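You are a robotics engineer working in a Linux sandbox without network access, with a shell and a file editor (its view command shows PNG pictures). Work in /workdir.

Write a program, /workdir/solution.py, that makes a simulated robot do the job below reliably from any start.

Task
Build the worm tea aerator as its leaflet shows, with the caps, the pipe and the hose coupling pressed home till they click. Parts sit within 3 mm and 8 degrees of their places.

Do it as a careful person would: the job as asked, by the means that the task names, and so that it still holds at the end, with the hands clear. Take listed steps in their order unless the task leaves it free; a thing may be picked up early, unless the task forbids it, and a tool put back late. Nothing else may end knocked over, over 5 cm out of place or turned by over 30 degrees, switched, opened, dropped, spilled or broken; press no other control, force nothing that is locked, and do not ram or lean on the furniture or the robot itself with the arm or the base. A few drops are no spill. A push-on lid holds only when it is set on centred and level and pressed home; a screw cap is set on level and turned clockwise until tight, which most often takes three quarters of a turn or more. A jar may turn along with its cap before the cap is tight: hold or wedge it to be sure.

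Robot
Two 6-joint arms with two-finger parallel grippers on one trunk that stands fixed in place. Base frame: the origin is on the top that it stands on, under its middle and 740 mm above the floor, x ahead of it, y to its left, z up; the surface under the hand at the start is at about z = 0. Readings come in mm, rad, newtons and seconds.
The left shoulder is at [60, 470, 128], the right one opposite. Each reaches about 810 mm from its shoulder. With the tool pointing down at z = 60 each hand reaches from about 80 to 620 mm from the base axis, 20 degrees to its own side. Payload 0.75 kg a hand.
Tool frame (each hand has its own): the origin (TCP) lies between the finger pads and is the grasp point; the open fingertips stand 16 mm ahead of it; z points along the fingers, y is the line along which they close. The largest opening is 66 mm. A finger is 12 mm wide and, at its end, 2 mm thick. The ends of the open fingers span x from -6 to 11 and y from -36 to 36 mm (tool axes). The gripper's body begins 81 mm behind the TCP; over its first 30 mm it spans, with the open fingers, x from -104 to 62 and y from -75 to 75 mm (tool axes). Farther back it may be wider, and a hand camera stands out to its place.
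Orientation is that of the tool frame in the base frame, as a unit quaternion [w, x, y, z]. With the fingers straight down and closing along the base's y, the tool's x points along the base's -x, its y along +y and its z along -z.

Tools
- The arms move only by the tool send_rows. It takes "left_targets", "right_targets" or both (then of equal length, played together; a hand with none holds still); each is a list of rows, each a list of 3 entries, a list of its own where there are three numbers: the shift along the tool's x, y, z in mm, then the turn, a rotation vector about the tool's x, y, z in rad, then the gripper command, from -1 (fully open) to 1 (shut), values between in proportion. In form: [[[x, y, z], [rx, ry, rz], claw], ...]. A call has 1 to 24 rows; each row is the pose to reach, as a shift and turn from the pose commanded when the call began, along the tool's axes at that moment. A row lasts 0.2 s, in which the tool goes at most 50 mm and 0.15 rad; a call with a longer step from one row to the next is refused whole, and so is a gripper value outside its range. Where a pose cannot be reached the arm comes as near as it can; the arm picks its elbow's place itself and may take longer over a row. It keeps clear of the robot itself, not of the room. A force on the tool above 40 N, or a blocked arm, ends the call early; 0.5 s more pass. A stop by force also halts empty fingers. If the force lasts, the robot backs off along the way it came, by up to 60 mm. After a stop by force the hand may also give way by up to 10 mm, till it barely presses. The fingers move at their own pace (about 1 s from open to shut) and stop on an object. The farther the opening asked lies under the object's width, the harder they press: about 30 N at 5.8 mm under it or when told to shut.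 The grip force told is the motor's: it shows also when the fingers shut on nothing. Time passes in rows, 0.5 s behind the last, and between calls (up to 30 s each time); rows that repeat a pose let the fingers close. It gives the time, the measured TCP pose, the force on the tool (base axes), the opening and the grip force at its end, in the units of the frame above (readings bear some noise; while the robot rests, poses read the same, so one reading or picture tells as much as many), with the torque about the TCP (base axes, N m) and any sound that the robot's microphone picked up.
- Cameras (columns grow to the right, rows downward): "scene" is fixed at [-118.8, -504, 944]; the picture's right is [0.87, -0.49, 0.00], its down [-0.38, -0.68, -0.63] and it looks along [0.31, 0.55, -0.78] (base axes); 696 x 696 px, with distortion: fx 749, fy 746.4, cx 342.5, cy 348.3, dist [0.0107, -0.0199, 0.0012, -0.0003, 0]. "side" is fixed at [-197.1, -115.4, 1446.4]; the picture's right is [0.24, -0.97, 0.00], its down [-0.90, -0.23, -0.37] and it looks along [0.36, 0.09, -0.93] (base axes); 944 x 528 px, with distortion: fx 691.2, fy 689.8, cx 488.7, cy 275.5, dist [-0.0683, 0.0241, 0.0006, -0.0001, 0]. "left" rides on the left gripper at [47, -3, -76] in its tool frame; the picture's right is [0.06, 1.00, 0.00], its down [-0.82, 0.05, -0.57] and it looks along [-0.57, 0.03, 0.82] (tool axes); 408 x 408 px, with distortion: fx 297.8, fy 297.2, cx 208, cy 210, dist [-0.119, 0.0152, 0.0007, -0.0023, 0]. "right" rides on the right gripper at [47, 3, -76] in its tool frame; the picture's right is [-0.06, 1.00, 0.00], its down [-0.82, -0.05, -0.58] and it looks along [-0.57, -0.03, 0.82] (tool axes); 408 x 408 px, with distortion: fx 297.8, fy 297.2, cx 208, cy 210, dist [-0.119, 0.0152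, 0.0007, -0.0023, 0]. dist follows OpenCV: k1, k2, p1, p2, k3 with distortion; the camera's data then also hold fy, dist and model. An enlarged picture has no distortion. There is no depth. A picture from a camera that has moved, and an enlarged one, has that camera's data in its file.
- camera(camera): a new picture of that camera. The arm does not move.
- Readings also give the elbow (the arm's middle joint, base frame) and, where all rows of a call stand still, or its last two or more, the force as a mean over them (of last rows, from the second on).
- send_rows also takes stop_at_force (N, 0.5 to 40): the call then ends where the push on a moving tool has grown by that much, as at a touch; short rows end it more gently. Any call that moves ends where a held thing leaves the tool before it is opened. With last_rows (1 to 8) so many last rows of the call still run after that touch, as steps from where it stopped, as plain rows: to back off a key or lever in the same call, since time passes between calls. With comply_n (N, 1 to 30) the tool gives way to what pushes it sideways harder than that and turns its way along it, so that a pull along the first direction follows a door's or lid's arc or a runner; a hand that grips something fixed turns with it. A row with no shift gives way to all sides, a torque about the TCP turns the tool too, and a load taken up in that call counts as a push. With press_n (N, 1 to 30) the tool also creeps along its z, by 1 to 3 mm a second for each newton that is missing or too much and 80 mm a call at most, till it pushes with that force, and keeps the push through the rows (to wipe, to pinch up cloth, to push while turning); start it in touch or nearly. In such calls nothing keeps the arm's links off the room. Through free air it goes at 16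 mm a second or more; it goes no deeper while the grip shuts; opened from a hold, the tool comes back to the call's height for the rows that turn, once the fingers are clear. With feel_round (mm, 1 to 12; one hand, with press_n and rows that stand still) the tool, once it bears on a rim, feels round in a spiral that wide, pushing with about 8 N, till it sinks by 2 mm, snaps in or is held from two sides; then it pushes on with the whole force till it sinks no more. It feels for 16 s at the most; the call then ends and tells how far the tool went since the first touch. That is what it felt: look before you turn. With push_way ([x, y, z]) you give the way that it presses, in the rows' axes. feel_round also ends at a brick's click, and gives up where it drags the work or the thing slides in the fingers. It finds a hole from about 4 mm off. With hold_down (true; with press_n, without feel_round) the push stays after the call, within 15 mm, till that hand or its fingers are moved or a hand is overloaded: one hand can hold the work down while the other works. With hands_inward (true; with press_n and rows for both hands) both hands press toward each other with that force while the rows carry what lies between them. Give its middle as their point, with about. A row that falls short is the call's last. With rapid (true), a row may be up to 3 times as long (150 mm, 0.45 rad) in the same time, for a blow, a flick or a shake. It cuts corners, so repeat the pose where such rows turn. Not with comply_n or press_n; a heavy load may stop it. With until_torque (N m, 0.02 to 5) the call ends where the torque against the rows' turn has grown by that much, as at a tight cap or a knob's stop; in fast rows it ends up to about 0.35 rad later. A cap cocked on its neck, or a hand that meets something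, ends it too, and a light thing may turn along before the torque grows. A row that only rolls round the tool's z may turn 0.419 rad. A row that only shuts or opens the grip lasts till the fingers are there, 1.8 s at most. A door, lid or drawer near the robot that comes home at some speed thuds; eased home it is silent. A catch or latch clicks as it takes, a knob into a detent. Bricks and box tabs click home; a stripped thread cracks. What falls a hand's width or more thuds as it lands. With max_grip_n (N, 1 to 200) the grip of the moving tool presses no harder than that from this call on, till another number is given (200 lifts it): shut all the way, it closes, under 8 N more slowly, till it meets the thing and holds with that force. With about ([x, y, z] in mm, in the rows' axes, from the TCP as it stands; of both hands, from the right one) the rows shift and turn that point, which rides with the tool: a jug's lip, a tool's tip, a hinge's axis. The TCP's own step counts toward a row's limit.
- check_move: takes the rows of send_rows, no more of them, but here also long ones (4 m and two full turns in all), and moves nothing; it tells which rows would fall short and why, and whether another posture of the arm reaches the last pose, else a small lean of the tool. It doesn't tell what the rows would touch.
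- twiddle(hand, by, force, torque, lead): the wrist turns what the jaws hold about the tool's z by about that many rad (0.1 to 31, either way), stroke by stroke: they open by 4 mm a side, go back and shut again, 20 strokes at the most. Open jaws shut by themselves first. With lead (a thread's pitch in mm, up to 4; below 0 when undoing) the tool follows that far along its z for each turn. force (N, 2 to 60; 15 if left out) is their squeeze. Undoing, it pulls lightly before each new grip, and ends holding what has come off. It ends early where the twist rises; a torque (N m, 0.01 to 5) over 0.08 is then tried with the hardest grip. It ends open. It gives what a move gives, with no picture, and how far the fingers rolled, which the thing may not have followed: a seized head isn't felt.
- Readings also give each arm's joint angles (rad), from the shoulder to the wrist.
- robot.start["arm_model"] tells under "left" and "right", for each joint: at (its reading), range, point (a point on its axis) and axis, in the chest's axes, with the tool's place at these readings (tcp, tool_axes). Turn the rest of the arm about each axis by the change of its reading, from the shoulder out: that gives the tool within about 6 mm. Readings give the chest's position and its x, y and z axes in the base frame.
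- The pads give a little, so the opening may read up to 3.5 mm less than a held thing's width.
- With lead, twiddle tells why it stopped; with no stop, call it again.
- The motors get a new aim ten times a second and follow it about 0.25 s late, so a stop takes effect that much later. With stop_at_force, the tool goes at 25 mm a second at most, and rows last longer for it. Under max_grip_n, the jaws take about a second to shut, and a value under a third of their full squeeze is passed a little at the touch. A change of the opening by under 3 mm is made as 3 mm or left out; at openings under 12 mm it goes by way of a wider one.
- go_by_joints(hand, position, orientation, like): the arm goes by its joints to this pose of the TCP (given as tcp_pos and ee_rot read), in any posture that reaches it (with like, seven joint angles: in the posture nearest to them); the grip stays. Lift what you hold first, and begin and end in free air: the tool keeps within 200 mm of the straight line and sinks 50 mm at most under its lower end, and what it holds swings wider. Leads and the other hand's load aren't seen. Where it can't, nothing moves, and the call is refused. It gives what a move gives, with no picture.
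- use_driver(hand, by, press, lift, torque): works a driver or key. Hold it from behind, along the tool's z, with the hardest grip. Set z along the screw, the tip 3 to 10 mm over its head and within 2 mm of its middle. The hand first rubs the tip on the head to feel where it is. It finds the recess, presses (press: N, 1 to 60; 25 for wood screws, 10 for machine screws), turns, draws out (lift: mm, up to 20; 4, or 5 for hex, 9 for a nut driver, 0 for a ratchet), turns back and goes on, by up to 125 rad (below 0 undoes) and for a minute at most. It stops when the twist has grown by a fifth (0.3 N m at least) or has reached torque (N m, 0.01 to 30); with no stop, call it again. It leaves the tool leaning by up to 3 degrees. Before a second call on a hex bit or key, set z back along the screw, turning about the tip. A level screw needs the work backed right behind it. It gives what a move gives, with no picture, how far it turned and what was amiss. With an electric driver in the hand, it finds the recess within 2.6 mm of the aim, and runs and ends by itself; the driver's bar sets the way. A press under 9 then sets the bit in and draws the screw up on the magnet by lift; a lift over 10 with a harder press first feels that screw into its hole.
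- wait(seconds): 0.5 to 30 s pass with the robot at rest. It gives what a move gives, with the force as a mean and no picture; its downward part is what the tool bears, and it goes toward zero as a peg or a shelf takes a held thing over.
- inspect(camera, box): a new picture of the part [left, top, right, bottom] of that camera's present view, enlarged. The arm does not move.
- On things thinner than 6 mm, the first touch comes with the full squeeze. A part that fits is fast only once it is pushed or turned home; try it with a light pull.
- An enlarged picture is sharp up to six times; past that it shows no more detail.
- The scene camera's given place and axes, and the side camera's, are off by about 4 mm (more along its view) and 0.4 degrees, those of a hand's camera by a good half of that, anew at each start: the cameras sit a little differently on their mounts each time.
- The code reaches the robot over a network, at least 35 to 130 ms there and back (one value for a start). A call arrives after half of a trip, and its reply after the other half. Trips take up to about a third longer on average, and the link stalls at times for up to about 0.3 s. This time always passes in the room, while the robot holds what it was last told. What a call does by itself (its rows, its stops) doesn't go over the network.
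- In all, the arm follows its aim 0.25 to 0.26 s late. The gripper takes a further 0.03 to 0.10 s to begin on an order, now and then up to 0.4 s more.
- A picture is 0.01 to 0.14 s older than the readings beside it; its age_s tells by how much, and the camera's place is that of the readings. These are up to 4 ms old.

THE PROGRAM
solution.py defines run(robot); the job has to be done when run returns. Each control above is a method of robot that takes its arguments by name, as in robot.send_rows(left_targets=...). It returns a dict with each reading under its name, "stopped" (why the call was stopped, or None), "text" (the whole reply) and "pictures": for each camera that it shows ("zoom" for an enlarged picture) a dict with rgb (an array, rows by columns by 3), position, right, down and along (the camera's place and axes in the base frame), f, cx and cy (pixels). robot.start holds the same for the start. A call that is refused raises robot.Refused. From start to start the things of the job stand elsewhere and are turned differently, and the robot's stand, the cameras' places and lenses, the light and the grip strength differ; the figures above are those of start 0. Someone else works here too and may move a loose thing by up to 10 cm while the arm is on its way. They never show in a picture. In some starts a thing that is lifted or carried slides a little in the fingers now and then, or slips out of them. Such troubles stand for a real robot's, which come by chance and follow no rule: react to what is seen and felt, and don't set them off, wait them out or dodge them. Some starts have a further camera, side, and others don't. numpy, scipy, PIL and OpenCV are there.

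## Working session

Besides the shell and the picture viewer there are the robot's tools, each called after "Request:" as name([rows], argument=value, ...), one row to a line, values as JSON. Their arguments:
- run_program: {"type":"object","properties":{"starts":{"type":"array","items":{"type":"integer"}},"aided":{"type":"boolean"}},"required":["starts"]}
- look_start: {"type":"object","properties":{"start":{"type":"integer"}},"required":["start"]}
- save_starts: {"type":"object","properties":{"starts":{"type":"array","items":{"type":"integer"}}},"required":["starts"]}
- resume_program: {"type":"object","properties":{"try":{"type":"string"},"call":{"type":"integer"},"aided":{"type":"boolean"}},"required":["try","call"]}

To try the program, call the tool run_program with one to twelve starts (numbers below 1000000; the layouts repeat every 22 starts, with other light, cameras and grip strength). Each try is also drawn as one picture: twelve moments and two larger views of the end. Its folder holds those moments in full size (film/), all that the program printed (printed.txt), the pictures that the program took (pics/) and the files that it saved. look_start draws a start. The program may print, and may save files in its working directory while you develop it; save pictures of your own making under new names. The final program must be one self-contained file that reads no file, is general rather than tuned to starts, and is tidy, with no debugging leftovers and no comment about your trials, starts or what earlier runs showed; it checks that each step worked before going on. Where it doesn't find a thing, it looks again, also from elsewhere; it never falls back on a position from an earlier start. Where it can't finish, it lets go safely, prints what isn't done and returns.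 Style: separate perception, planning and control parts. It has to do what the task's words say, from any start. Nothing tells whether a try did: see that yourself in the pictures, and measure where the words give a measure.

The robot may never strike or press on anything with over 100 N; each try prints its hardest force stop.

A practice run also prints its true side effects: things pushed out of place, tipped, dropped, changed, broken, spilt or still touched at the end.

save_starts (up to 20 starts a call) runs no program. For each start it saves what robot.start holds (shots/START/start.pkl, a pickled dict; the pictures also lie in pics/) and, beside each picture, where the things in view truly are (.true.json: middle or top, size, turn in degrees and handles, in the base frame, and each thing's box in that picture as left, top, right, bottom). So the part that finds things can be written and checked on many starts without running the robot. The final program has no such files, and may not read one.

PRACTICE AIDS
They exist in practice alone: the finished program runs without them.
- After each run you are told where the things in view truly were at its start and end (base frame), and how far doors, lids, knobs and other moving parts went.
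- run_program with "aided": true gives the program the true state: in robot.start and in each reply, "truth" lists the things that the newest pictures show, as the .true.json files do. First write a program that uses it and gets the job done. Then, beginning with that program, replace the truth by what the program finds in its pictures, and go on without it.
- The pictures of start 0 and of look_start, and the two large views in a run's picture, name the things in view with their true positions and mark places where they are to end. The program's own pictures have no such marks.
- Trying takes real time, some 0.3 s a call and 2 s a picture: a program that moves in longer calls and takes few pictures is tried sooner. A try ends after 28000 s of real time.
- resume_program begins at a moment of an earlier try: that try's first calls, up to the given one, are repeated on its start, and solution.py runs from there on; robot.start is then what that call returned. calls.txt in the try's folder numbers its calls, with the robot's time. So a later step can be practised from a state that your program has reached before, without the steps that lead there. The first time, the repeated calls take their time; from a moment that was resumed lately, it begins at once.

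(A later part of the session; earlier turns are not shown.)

Request:
run_program(starts=[126,127,128,129,131,133,134,135,136,137,138,174])

```text
start 126: the program ran to its end; ended at 876 s after 499 calls; force stops 0; side effects: none; picture: runs/042_start126/film.png
truly, at the start (base frame, mm): rubber gasket middle [406.0, 440.0, 6.0], turned -18.0 degrees; air stone middle [395.0, 499.0, 23.0], turned -7.0 degrees; rubber gasket middle [356.0, 254.0, 15.0], turned -5.0 degrees; air stone middle [297.0, 391.0, 32.0], turned 101.0 degrees; rubber gasket middle [274.0, 215.0, 13.0], turned -165.0 degrees; air stone middle [282.0, 456.0, 32.0], turned 175.0 degrees; rubber gasket middle [408.0, 219.0, 6.0], turned 102.0 degrees; air stone middle [405.0, 326.0, 23.0], turned -9.0 degrees; spacer collar middle [176.0, -103.0, 20.0], turned -122.0 degrees; mesh basket middle [281.0, -92.0, 49.0], turned 49.0 degrees; basket lid middle [203.0, -184.0, 19.0], turned -92.0 degrees; stone cap middle [147.0, 279.0, 9.0], turned -69.0 degrees; stone cap middle [220.0, 328.0, 18.0], turned 144.0 degrees; stone cap middle [151.0, 212.0, 9.0], turned 173.0 degrees; stone cap middle [190.0, 452.0, 18.0], turned -97.0 degrees; air pipe middle [310.0, -258.0, 92.0], turned -92.0 degrees
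truly, at the end (base frame, mm): rubber gasket middle [226.0, 110.0, 33.0], turned -124.0 degrees; air stone middle [225.0, 110.0, 62.0], turned -94.0 degrees; rubber gasket middle [325.0, 110.0, 33.0], turned -39.0 degrees; air stone middle [325.0, 11.0, 62.0], turned 59.0 degrees; rubber gasket middle [326.0, 10.0, 33.0], turned -149.0 degrees; air stone middle [325.0, 110.0, 62.0], turned 124.0 degrees; rubber gasket middle [225.0, 9.0, 33.0], turned 66.0 degrees; air stone middle [225.0, 10.0, 62.0], turned -72.0 degrees; spacer collar middle [275.0, 60.0, 56.0], turned -82.0 degrees; mesh basket middle [274.0, 60.0, 107.0], turned 25.0 degrees; basket lid middle [275.0, 60.0, 157.0], turned -78.0 degrees; stone cap middle [325.0, 110.0, 93.0], turned -115.0 degrees; stone cap middle [225.0, 10.0, 93.0], turned 72.0 degrees; stone cap middle [325.0, 10.0, 93.0], turned -144.0 degrees; stone cap middle [225.0, 110.0, 93.0], turned -154.0 degrees; air pipe middle [275.0, 60.0, 110.0], turned -64.0 degrees
The aerator is built.

start 127: the program ran to its end; ended at 966 s after 548 calls; force stops 0; side effects: none; picture: runs/042_start127/film.png
truly, at the start (base frame, mm): rubber gasket middle [353.0, 173.0, 15.0], turned 3.0 degrees; air stone middle [461.0, 439.0, 23.0], turned 75.0 degrees; rubber gasket middle [397.0, 376.0, 15.0], turned 26.0 degrees; air stone middle [401.0, 199.0, 32.0], turned -107.0 degrees; rubber gasket middle [502.0, 263.0, 6.0], turned -144.0 degrees; air stone middle [397.0, 441.0, 23.0], turned -130.0 degrees; rubber gasket middle [503.0, 151.0, 6.0], turned -138.0 degrees; air stone middle [488.0, 383.0, 23.0], turned -36.0 degrees; spacer collar middle [418.0, -126.0, 11.0], turned -139.0 degrees; mesh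 basket middle [377.0, -306.0, 49.0], turned 167.0 degrees; basket lid middle [246.0, -318.0, 19.0], turned -107.0 degrees; stone cap middle [249.0, 343.0, 9.0], turned 23.0 degrees; stone cap middle [256.0, 147.0, 9.0], turned 112.0 degrees; stone cap middle [246.0, 413.0, 9.0], turned 124.0 degrees; stone cap middle [307.0, 151.0, 9.0], turned 127.0 degrees; air pipe middle [408.0, -365.0, 92.0], turned -84.0 degrees
truly, at the end (base frame, mm): rubber gasket middle [326.0, 60.0, 33.0], turned -83.0 degrees; air stone middle [326.0, -39.0, 62.0], turned 47.0 degrees; rubber gasket middle [426.0, 60.0, 33.0], turned -6.0 degrees; air stone middle [326.0, 61.0, 62.0], turned -150.0 degrees; rubber gasket middle [326.0, -40.0, 33.0], turned 179.0 degrees; air stone middle [425.0, 60.0, 62.0], turned -173.0 degrees; rubber gasket middle [425.0, -40.0, 33.0], turned -129.0 degrees; air stone middle [425.0, -40.0, 62.0], turned -39.0 degrees; spacer collar middle [375.0, 9.0, 56.0], turned -168.0 degrees; mesh basket middle [376.0, 10.0, 107.0], turned -114.0 degrees; basket lid middle [375.0, 10.0, 157.0], turned -46.0 degrees; stone cap middle [425.0, 60.0, 93.0], turned -22.0 degrees; stone cap middle [425.0, -40.0, 93.0], turned 104.0 degrees; stone cap middle [325.0, 60.0, 93.0], turned 109.0 degrees; stone cap middle [325.0, -40.0, 93.0], turned 148.0 degrees; air pipe middle [375.0, 10.0, 110.0], turned -44.0 degrees
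The aerator is built.

start 128: the program ran to its end; ended at 1064 s after 786 calls; force stops 0; side effects: none; picture: runs/042_start128/film.png
truly, at the start (base frame, mm): rubber gasket middle [455.0, 327.0, 6.0], turned -91.0 degrees; air stone middle [394.0, 86.0, 14.0], turned -1.0 degrees; rubber gasket middle [455.0, 256.0, 6.0], turned 125.0 degrees; air stone middle [292.0, 291.0, 32.0], turned 7.0 degrees; rubber gasket middle [297.0, 401.0, 6.0], turned 91.0 degrees; air stone middle [283.0, 157.0, 32.0], turned -8.0 degrees; rubber gasket middle [396.0, 383.0, 6.0], turned 172.0 degrees; air stone middle [454.0, 100.0, 23.0], turned -150.0 degrees; spacer collar middle [200.0, -224.0, 20.0], turned 147.0 degrees; mesh basket middle [375.0, -326.0, 49.0], turned 73.0 degrees; basket lid middle [232.0, -345.0, 19.0], turned -98.0 degrees; stone cap middle [169.0, 209.0, 9.0], turned -151.0 degrees; stone cap middle [207.0, 147.0, 14.0], turned 2.0 degrees; stone cap middle [229.0, 393.0, 9.0], turned 28.0 degrees; stone cap middle [234.0, 91.0, 9.0], turned -139.0 degrees; air pipe middle [331.0, -430.0, 92.0], turned -98.0 degrees
truly, at the end (base frame, mm): rubber gasket middle [275.0, -90.0, 33.0], turned -112.0 degrees; air stone middle [274.0, 11.0, 62.0], turned 161.0 degrees; rubber gasket middle [375.0, -90.0, 33.0], turned 136.0 degrees; air stone middle [375.0, 11.0, 62.0], turned -11.0 degrees; rubber gasket middle [375.0, 10.0, 33.0], turned 50.0 degrees; air stone middle [374.0, -90.0, 62.0], turned -25.0 degrees; rubber gasket middle [275.0, 10.0, 33.0], turned 164.0 degrees; air stone middle [275.0, -91.0, 62.0], turned -175.0 degrees; spacer collar middle [324.0, -40.0, 56.0], turned -167.0 degrees; mesh basket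 middle [325.0, -40.0, 107.0], turned 152.0 degrees; basket lid middle [326.0, -40.0, 157.0], turned -76.0 degrees; stone cap middle [275.0, 10.0, 93.0], turned -59.0 degrees; stone cap middle [375.0, 10.0, 93.0], turned 114.0 degrees; stone cap middle [275.0, -90.0, 93.0], turned 74.0 degrees; stone cap middle [375.0, -90.0, 93.0], turned -161.0 degrees; air pipe middle [325.0, -40.0, 110.0], turned -47.0 degrees
The aerator is built.

start 129: the program ran to its end; ended at 1013 s after 543 calls; force stops 0; side effects: none; picture: runs/042_start129/film.png
truly, at the start (base frame, mm): rubber gasket middle [507.0, 445.0, 6.0], turned 21.0 degrees; air stone middle [454.0, 242.0, 32.0], turned -89.0 degrees; rubber gasket middle [365.0, 321.0, 15.0], turned -90.0 degrees; air stone middle [377.0, 440.0, 14.0], turned -2.0 degrees; rubber gasket middle [333.0, 263.0, 15.0], turned -21.0 degrees; air stone middle [512.0, 294.0, 14.0], turned -95.0 degrees; rubber gasket middle [482.0, 393.0, 6.0], turned -100.0 degrees; air stone middle [502.0, 196.0, 14.0], turned 92.0 degrees; spacer collar middle [293.0, -408.0, 11.0], turned -129.0 degrees; mesh basket middle [390.0, -241.0, 49.0], turned -116.0 degrees; basket lid middle [315.0, -155.0, 19.0], turned 16.0 degrees; stone cap middle [327.0, 365.0, 18.0], turned -173.0 degrees; stone cap middle [251.0, 358.0, 9.0], turned 133.0 degrees; stone cap middle [249.0, 230.0, 9.0], turned -78.0 degrees; stone cap middle [263.0, 141.0, 9.0], turned -32.0 degrees; air pipe middle [419.0, -337.0, 92.0], turned -88.0 degrees
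truly, at the end (base frame, mm): rubber gasket middle [425.0, -40.0, 33.0], turned -73.0 degrees; air stone middle [425.0, -41.0, 62.0], turned -70.0 degrees; rubber gasket middle [426.0, 60.0, 33.0], turned -113.0 degrees; air stone middle [325.0, -40.0, 62.0], turned 178.0 degrees; rubber gasket middle [325.0, -40.0, 33.0], turned -92.0 degrees; air stone middle [325.0, 61.0, 62.0], turned 83.0 degrees; rubber gasket middle [325.0, 60.0, 33.0], turned -147.0 degrees; air stone middle [425.0, 61.0, 62.0], turned 116.0 degrees; spacer collar middle [375.0, 10.0, 56.0], turned -15.0 degrees; mesh basket middle [375.0, 10.0, 107.0], turned -139.0 degrees; basket lid middle [374.0, 10.0, 157.0], turned 27.0 degrees; stone cap middle [325.0, -40.0, 93.0], turned 147.0 degrees; stone cap middle [425.0, 60.0, 93.0], turned 85.0 degrees; stone cap middle [325.0, 60.0, 93.0], turned -129.0 degrees; stone cap middle [425.0, -40.0, 93.0], turned -39.0 degrees; air pipe middle [375.0, 10.0, 110.0], turned -50.0 degrees
The aerator is built.

start 131: the program ran to its end; ended at 893 s after 585 calls; force stops 0; side effects: none; picture: runs/042_start131/film.png
truly, at the start (base frame, mm): rubber gasket middle [322.0, 228.0, 15.0], turned 115.0 degrees; air stone middle [291.0, 145.0, 23.0], turned 171.0 degrees; rubber gasket middle [454.0, 164.0, 6.0], turned -86.0 degrees; air stone middle [380.0, 321.0, 32.0], turned -90.0 degrees; rubber gasket middle [456.0, 372.0, 6.0], turned 26.0 degrees; air stone middle [456.0, 443.0, 23.0], turned -85.0 degrees; rubber gasket middle [345.0, 451.0, 6.0], turned 11.0 degrees; air stone middle [456.0, 299.0, 23.0], turned -68.0 degrees; spacer collar middle [199.0, -360.0, 11.0], turned -134.0 degrees; mesh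 basket middle [440.0, -257.0, 46.0], turned 78.0 degrees; basket lid middle [243.0, -258.0, 19.0], turned -119.0 degrees; stone cap middle [200.0, 340.0, 9.0], turned -54.0 degrees; stone cap middle [242.0, 441.0, 9.0], turned -165.0 degrees; stone cap middle [198.0, 201.0, 9.0], turned -56.0 degrees; stone cap middle [256.0, 301.0, 18.0], turned -36.0 degrees; air pipe middle [380.0, -350.0, 92.0], turned -92.0 degrees
truly, at the end (base frame, mm): rubber gasket middle [375.0, 60.0, 33.0], turned 119.0 degrees; air stone middle [275.0, 60.0, 62.0], turned 164.0 degrees; rubber gasket middle [375.0, -40.0, 33.0], turned -107.0 degrees; air stone middle [275.0, -40.0, 62.0], turned -133.0 degrees; rubber gasket middle [275.0, -40.0, 33.0], turned -26.0 degrees; air stone middle [375.0, 60.0, 62.0], turned -162.0 degrees; rubber gasket middle [275.0, 60.0, 33.0], turned -48.0 degrees; air stone middle [375.0, -40.0, 62.0], turned -117.0 degrees; spacer collar middle [325.0, 10.0, 56.0], turned 130.0 degrees; mesh basket middle [325.0, 10.0, 107.0], turned 124.0 degrees; basket lid middle [325.0, 10.0, 157.0], turned -63.0 degrees; stone cap middle [375.0, 60.0, 93.0], turned -125.0 degrees; stone cap middle [275.0, 60.0, 93.0], turned 173.0 degrees; stone cap middle [375.0, -40.0, 93.0], turned -97.0 degrees; stone cap middle [275.0, -40.0, 93.0], turned -63.0 degrees; air pipe middle [325.0, 10.0, 110.0], turned -52.0 degrees
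The aerator is built.

start 133: the program ran to its end; ended at 404 s after 295 calls; force stops 0; side effects: none; picture: runs/042_start133/film.png
truly, at the start (base frame, mm): rubber gasket middle [406.0, 415.0, 13.0], turned 168.0 degrees; air stone middle [508.0, 397.0, 14.0], turned -94.0 degrees; rubber gasket middle [374.0, 280.0, 15.0], turned 176.0 degrees; air stone middle [468.0, 147.0, 23.0], turned -15.0 degrees; rubber gasket middle [495.0, 309.0, 6.0], turned 22.0 degrees; air stone middle [430.0, 259.0, 32.0], turned -90.0 degrees; rubber gasket middle [365.0, 197.0, 15.0], turned -90.0 degrees; air stone middle [418.0, 358.0, 32.0], turned 153.0 degrees; spacer collar middle [420.0, -404.0, 16.0], turned 65.0 degrees; mesh basket middle [429.0, -159.0, 49.0], turned -86.0 degrees; basket lid middle [252.0, -236.0, 17.0], turned -104.0 degrees; stone cap middle [311.0, 141.0, 9.0], turned 164.0 degrees; stone cap middle [292.0, 273.0, 18.0], turned 2.0 degrees; stone cap middle [289.0, 435.0, 9.0], turned 49.0 degrees; stone cap middle [254.0, 141.0, 9.0], turned 83.0 degrees; air pipe middle [400.0, -343.0, 92.0], turned -102.0 degrees
truly, at the end (base frame, mm): rubber gasket middle [425.0, -40.0, 33.0], turned 36.0 degrees; air stone middle [508.0, 397.0, 14.0], turned -94.0 degrees; rubber gasket middle [425.0, 60.0, 33.0], turned -156.0 degrees; air stone middle [468.0, 147.0, 23.0], turned -15.0 degrees; rubber gasket middle [495.0, 309.0, 6.0], turned 22.0 degrees; air stone middle [430.0, 259.0, 32.0], turned -90.0 degrees; rubber gasket middle [324.0, -40.0, 33.0], turned -80.0 degrees; air stone middle [418.0, 358.0, 32.0], turned 153.0 degrees; spacer collar middle [420.0, -404.0, 16.0], turned 65.0 degrees; mesh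 basket middle [185.0, -120.0, 40.0], turned -55.0 degrees; basket lid middle [252.0, -236.0, 17.0], turned -104.0 degrees; stone cap middle [311.0, 141.0, 9.0], turned 164.0 degrees; stone cap middle [292.0, 273.0, 18.0], turned 2.0 degrees; stone cap middle [289.0, 435.0, 9.0], turned 49.0 degrees; stone cap middle [254.0, 141.0, 9.0], turned 83.0 degrees; air pipe middle [400.0, -343.0, 92.0], turned -102.0 degrees
Stopped: the gasket lies where the fingers cannot get at it.
Not in place or not clicked home: gasket, stone, stone, stone, stone, cap, cap, cap, cap, pipe, collar, basket, lid, coupling.

start 134: the program ran to its end; ended at 1059 s after 660 calls; force stops 0; side effects: none; picture: runs/042_start134/film.png
truly, at the start (base frame, mm): rubber gasket middle [454.0, 200.0, 6.0], turned 165.0 degrees; air stone middle [322.0, 315.0, 32.0], turned 117.0 degrees; rubber gasket middle [322.0, 397.0, 6.0], turned 145.0 degrees; air stone middle [350.0, 239.0, 32.0], turned -4.0 degrees; rubber gasket middle [321.0, 185.0, 15.0], turned 4.0 degrees; air stone middle [432.0, 379.0, 23.0], turned 29.0 degrees; rubber gasket middle [437.0, 112.0, 6.0], turned -24.0 degrees; air stone middle [403.0, 227.0, 32.0], turned -84.0 degrees; spacer collar middle [281.0, -287.0, 20.0], turned 21.0 degrees; mesh basket middle [346.0, -205.0, 49.0], turned -167.0 degrees; basket lid middle [209.0, -333.0, 16.0], turned 158.0 degrees; stone cap middle [274.0, 312.0, 18.0], turned -172.0 degrees; stone cap middle [225.0, 255.0, 18.0], turned 163.0 degrees; stone cap middle [269.0, 393.0, 9.0], turned -160.0 degrees; stone cap middle [171.0, 145.0, 9.0], turned -85.0 degrees; air pipe middle [382.0, -390.0, 92.0], turned -91.0 degrees
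truly, at the end (base frame, mm): rubber gasket middle [275.0, -90.0, 33.0], turned 115.0 degrees; air stone middle [275.0, 10.0, 62.0], turned 82.0 degrees; rubber gasket middle [375.0, 10.0, 33.0], turned 110.0 degrees; air stone middle [275.0, -90.0, 62.0], turned -65.0 degrees; rubber gasket middle [274.0, 10.0, 33.0], turned 32.0 degrees; air stone middle [375.0, 10.0, 62.0], turned -12.0 degrees; rubber gasket middle [375.0, -89.0, 33.0], turned -76.0 degrees; air stone middle [375.0, -90.0, 62.0], turned -19.0 degrees; spacer collar middle [325.0, -41.0, 56.0], turned -6.0 degrees; mesh basket middle [325.0, -41.0, 107.0], turned -107.0 degrees; basket lid middle [325.0, -41.0, 157.0], turned 69.0 degrees; stone cap middle [375.0, -90.0, 93.0], turned -151.0 degrees; stone cap middle [275.0, 10.0, 93.0], turned 147.0 degrees; stone cap middle [275.0, -90.0, 93.0], turned 106.0 degrees; stone cap middle [375.0, 10.0, 93.0], turned -92.0 degrees; air pipe middle [325.0, -40.0, 110.0], turned -45.0 degrees
The aerator is built.

start 135: the program ran to its end; ended at 982 s after 650 calls; force stops 0; side effects: none; picture: runs/042_start135/film.png
truly, at the start (base frame, mm): rubber gasket middle [369.0, 358.0, 15.0], turned 17.0 degrees; air stone middle [326.0, 436.0, 23.0], turned 172.0 degrees; rubber gasket middle [340.0, 294.0, 15.0], turned -136.0 degrees; air stone middle [434.0, 237.0, 23.0], turned -128.0 degrees; rubber gasket middle [424.0, 428.0, 6.0], turned 163.0 degrees; air stone middle [450.0, 301.0, 23.0], turned -101.0 degrees; rubber gasket middle [427.0, 149.0, 6.0], turned -47.0 degrees; air stone middle [323.0, 142.0, 15.0], turned 174.0 degrees; spacer collar middle [272.0, -168.0, 17.0], turned 154.0 degrees;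 mesh basket middle [376.0, -262.0, 49.0], turned 171.0 degrees; basket lid middle [215.0, -333.0, 16.0], turned 60.0 degrees; stone cap middle [211.0, 424.0, 9.0], turned 97.0 degrees; stone cap middle [203.0, 144.0, 9.0], turned 179.0 degrees; stone cap middle [296.0, 141.0, 9.0], turned -28.0 degrees; stone cap middle [197.0, 348.0, 9.0], turned -144.0 degrees; air pipe middle [405.0, -335.0, 92.0], turned -70.0 degrees
truly, at the end (base frame, mm): rubber gasket middle [275.0, 61.0, 33.0], turned 35.0 degrees; air stone middle [375.0, 60.0, 62.0], turned 127.0 degrees; rubber gasket middle [275.0, -40.0, 33.0], turned -172.0 degrees; air stone middle [374.0, -40.0, 62.0], turned -169.0 degrees; rubber gasket middle [375.0, 60.0, 33.0], turned 102.0 degrees; air stone middle [274.0, -39.0, 62.0], turned -143.0 degrees; rubber gasket middle [375.0, -41.0, 33.0], turned -65.0 degrees; air stone middle [275.0, 60.0, 62.0], turned 103.0 degrees; spacer collar middle [325.0, 10.0, 56.0], turned 121.0 degrees; mesh basket middle [325.0, 9.0, 107.0], turned -116.0 degrees; basket lid middle [325.0, 10.0, 157.0], turned -50.0 degrees; stone cap middle [375.0, 60.0, 93.0], turned -73.0 degrees; stone cap middle [375.0, -40.0, 93.0], turned 155.0 degrees; stone cap middle [275.0, 60.0, 93.0], turned 98.0 degrees; stone cap middle [275.0, -40.0, 93.0], turned -36.0 degrees; air pipe middle [325.0, 10.0, 110.0], turned -30.0 degrees
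The aerator is built.

start 136: the program ran to its end; ended at 872 s after 499 calls; force stops 0; side effects: none; picture: runs/042_start136/film.png
truly, at the start (base frame, mm): rubber gasket middle [393.0, 440.0, 6.0], turned 49.0 degrees; air stone middle [309.0, 439.0, 23.0], turned -33.0 degrees; rubber gasket middle [344.0, 301.0, 15.0], turned -172.0 degrees; air stone middle [407.0, 299.0, 23.0], turned -71.0 degrees; rubber gasket middle [326.0, 164.0, 13.0], turned 138.0 degrees; air stone middle [397.0, 145.0, 23.0], turned 102.0 degrees; rubber gasket middle [268.0, 361.0, 15.0], turned 131.0 degrees; air stone middle [343.0, 235.0, 32.0], turned -131.0 degrees; spacer collar middle [268.0, -330.0, 20.0], turned 42.0 degrees; mesh basket middle [352.0, -198.0, 49.0], turned -87.0 degrees; basket lid middle [154.0, -276.0, 16.0], turned 35.0 degrees; stone cap middle [155.0, 301.0, 13.0], turned 179.0 degrees; stone cap middle [145.0, 205.0, 9.0], turned -179.0 degrees; stone cap middle [209.0, 229.0, 18.0], turned -13.0 degrees; stone cap middle [216.0, 341.0, 18.0], turned -41.0 degrees; air pipe middle [317.0, -358.0, 92.0], turned -99.0 degrees
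truly, at the end (base frame, mm): rubber gasket middle [325.0, 60.0, 33.0], turned -17.0 degrees; air stone middle [226.0, 60.0, 62.0], turned -94.0 degrees; rubber gasket middle [225.0, -40.0, 33.0], turned 147.0 degrees; air stone middle [325.0, 61.0, 62.0], turned -102.0 degrees; rubber gasket middle [325.0, -40.0, 33.0], turned 146.0 degrees; air stone middle [325.0, -40.0, 62.0], turned 83.0 degrees; rubber gasket middle [226.0, 60.0, 33.0], turned 105.0 degrees; air stone middle [225.0, -40.0, 62.0], turned -164.0 degrees; spacer collar middle [276.0, 10.0, 56.0], turned 116.0 degrees; mesh basket middle [275.0, 10.0, 107.0], turned -19.0 degrees; basket lid middle [275.0, 10.0, 157.0], turned -39.0 degrees; stone cap middle [225.0, 60.0, 93.0], turned -69.0 degrees; stone cap middle [225.0, -40.0, 93.0], turned 137.0 degrees; stone cap middle [325.0, -40.0, 93.0], turned 28.0 degrees; stone cap middle [325.0, 60.0, 93.0], turned -121.0 degrees; air pipe middle [275.0, 10.0, 110.0], turned -58.0 degrees
The aerator is built.

start 137: the program ran to its end; ended at 924 s after 570 calls; force stops 0; side effects: none; picture: runs/042_start137/film.png
truly, at the start (base frame, mm): rubber gasket middle [356.0, 328.0, 15.0], turned 44.0 degrees; air stone middle [446.0, 318.0, 23.0], turned 87.0 degrees; rubber gasket middle [342.0, 266.0, 15.0], turned -123.0 degrees; air stone middle [426.0, 392.0, 23.0], turned 52.0 degrees; rubber gasket middle [438.0, 172.0, 6.0], turned 9.0 degrees; air stone middle [408.0, 241.0, 32.0], turned 60.0 degrees; rubber gasket middle [304.0, 387.0, 6.0], turned 9.0 degrees; air stone middle [349.0, 153.0, 32.0], turned 28.0 degrees; spacer collar middle [412.0, -462.0, 16.0], turned -7.0 degrees; mesh basket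 middle [443.0, -293.0, 40.0], turned -169.0 degrees; basket lid middle [201.0, -202.0, 15.0], turned 1.0 degrees; stone cap middle [215.0, 392.0, 9.0], turned 108.0 degrees; stone cap middle [197.0, 252.0, 9.0], turned 33.0 degrees; stone cap middle [266.0, 312.0, 18.0], turned 16.0 degrees; stone cap middle [424.0, 86.0, 9.0], turned -11.0 degrees; air pipe middle [369.0, -413.0, 92.0], turned -87.0 degrees
truly, at the end (base frame, mm): rubber gasket middle [375.0, 10.0, 33.0], turned 15.0 degrees; air stone middle [275.0, 11.0, 62.0], turned 42.0 degrees; rubber gasket middle [375.0, -90.0, 33.0], turned 165.0 degrees; air stone middle [375.0, 11.0, 62.0], turned 8.0 degrees; rubber gasket middle [275.0, -90.0, 33.0], turned -67.0 degrees; air stone middle [375.0, -90.0, 62.0], turned 76.0 degrees; rubber gasket middle [275.0, 10.0, 33.0], turned -56.0 degrees; air stone middle [275.0, -89.0, 62.0], turned -9.0 degrees; spacer collar middle [325.0, -40.0, 56.0], turned 90.0 degrees; mesh basket middle [326.0, -39.0, 107.0], turned -91.0 degrees; basket lid middle [325.0, -39.0, 157.0], turned -20.0 degrees; stone cap middle [275.0, 10.0, 93.0], turned -50.0 degrees; stone cap middle [375.0, 10.0, 93.0], turned -9.0 degrees; stone cap middle [275.0, -90.0, 93.0], turned 31.0 degrees; stone cap middle [375.0, -90.0, 93.0], turned 4.0 degrees; air pipe middle [325.0, -40.0, 110.0], turned -40.0 degrees
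The aerator is built.

start 138: the program ran to its end; ended at 974 s after 559 calls; force stops 0; side effects: none; picture: runs/042_start138/film.png
truly, at the start (base frame, mm): rubber gasket middle [453.0, 247.0, 6.0], turned 87.0 degrees; air stone middle [357.0, 191.0, 32.0], turned -162.0 degrees; rubber gasket middle [431.0, 308.0, 10.0], turned -82.0 degrees; air stone middle [342.0, 400.0, 23.0], turned -80.0 degrees; rubber gasket middle [305.0, 97.0, 6.0], turned 118.0 degrees; air stone middle [450.0, 101.0, 23.0], turned 168.0 degrees; rubber gasket middle [374.0, 104.0, 10.0], turned 94.0 degrees; air stone middle [309.0, 242.0, 32.0], turned 8.0 degrees; spacer collar middle [284.0, -273.0, 20.0], turned -53.0 degrees; mesh basket middle [389.0, -221.0, 49.0], turned 51.0 degrees; basket lid middle [201.0, -327.0, 17.0], turned -10.0 degrees; stone cap middle [199.0, 232.0, 9.0], turned 119.0 degrees; stone cap middle [202.0, 346.0, 9.0], turned -34.0 degrees; stone cap middle [252.0, 402.0, 9.0], turned -119.0 degrees; stone cap middle [196.0, 132.0, 9.0], turned 129.0 degrees; air pipe middle [384.0, -402.0, 92.0], turned -80.0 degrees
truly, at the end (base frame, mm): rubber gasket middle [275.0, 10.0, 33.0], turned 51.0 degrees; air stone middle [275.0, -90.0, 62.0], turned -144.0 degrees; rubber gasket middle [376.0, -90.0, 33.0], turned -111.0 degrees; air stone middle [275.0, 10.0, 62.0], turned -132.0 degrees; rubber gasket middle [374.0, 10.0, 33.0], turned 77.0 degrees; air stone middle [375.0, -90.0, 62.0], turned 121.0 degrees; rubber gasket middle [275.0, -90.0, 33.0], turned 98.0 degrees; air stone middle [374.0, 11.0, 62.0], turned 10.0 degrees; spacer collar middle [325.0, -39.0, 56.0], turned 13.0 degrees; mesh basket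 middle [325.0, -39.0, 107.0], turned 20.0 degrees; basket lid middle [325.0, -39.0, 157.0], turned -129.0 degrees; stone cap middle [275.0, -90.0, 93.0], turned 65.0 degrees; stone cap middle [375.0, 10.0, 93.0], turned 88.0 degrees; stone cap middle [275.0, 10.0, 93.0], turned -106.0 degrees; stone cap middle [375.0, -90.0, 93.0], turned 47.0 degrees; air pipe middle [325.0, -40.0, 110.0], turned -34.0 degrees
The aerator is built.

start 174: the program ran to its end; ended at 948 s after 539 calls; force stops 0; side effects: none; picture: runs/042_start174/film.png
truly, at the start (base frame, mm): rubber gasket middle [462.0, 105.0, 6.0], turned 98.0 degrees; air stone middle [460.0, 396.0, 23.0], turned 169.0 degrees; rubber gasket middle [448.0, 240.0, 6.0], turned -151.0 degrees; air stone middle [365.0, 254.0, 32.0], turned 1.0 degrees; rubber gasket middle [342.0, 206.0, 15.0], turned 0.0 degrees; air stone middle [302.0, 405.0, 23.0], turned -47.0 degrees; rubber gasket middle [357.0, 366.0, 13.0], turned 67.0 degrees; air stone middle [394.0, 96.0, 23.0], turned 16.0 degrees; spacer collar middle [267.0, -217.0, 16.0], turned -156.0 degrees; mesh basket middle [348.0, -240.0, 49.0], turned 2.0 degrees; basket lid middle [311.0, -341.0, 19.0], turned -112.0 degrees; stone cap middle [199.0, 205.0, 9.0], turned 153.0 degrees; stone cap middle [203.0, 390.0, 9.0], turned -73.0 degrees; stone cap middle [199.0, 295.0, 12.0], turned -76.0 degrees; stone cap middle [277.0, 257.0, 18.0], turned 140.0 degrees; air pipe middle [371.0, -419.0, 92.0], turned -88.0 degrees
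truly, at the end (base frame, mm): rubber gasket middle [275.0, -90.0, 33.0], turned 40.0 degrees; air stone middle [275.0, -90.0, 62.0], turned 76.0 degrees; rubber gasket middle [375.0, -90.0, 33.0], turned -136.0 degrees; air stone middle [275.0, 10.0, 62.0], turned -78.0 degrees; rubber gasket middle [375.0, 10.0, 33.0], turned -71.0 degrees; air stone middle [375.0, 10.0, 62.0], turned -88.0 degrees; rubber gasket middle [275.0, 11.0, 33.0], turned -100.0 degrees; air stone middle [375.0, -90.0, 62.0], turned 5.0 degrees; spacer collar middle [326.0, -40.0, 56.0], turned -167.0 degrees; mesh basket middle [326.0, -40.0, 107.0], turned -23.0 degrees; basket lid middle [325.0, -40.0, 157.0], turned -80.0 degrees; stone cap middle [275.0, -90.0, 93.0], turned 101.0 degrees; stone cap middle [375.0, 10.0, 93.0], turned 126.0 degrees; stone cap middle [275.0, 10.0, 93.0], turned 105.0 degrees; stone cap middle [375.0, -90.0, 93.0], turned 80.0 degrees; air pipe middle [325.0, -40.0, 110.0], turned -40.0 degrees
The aerator is built.
```

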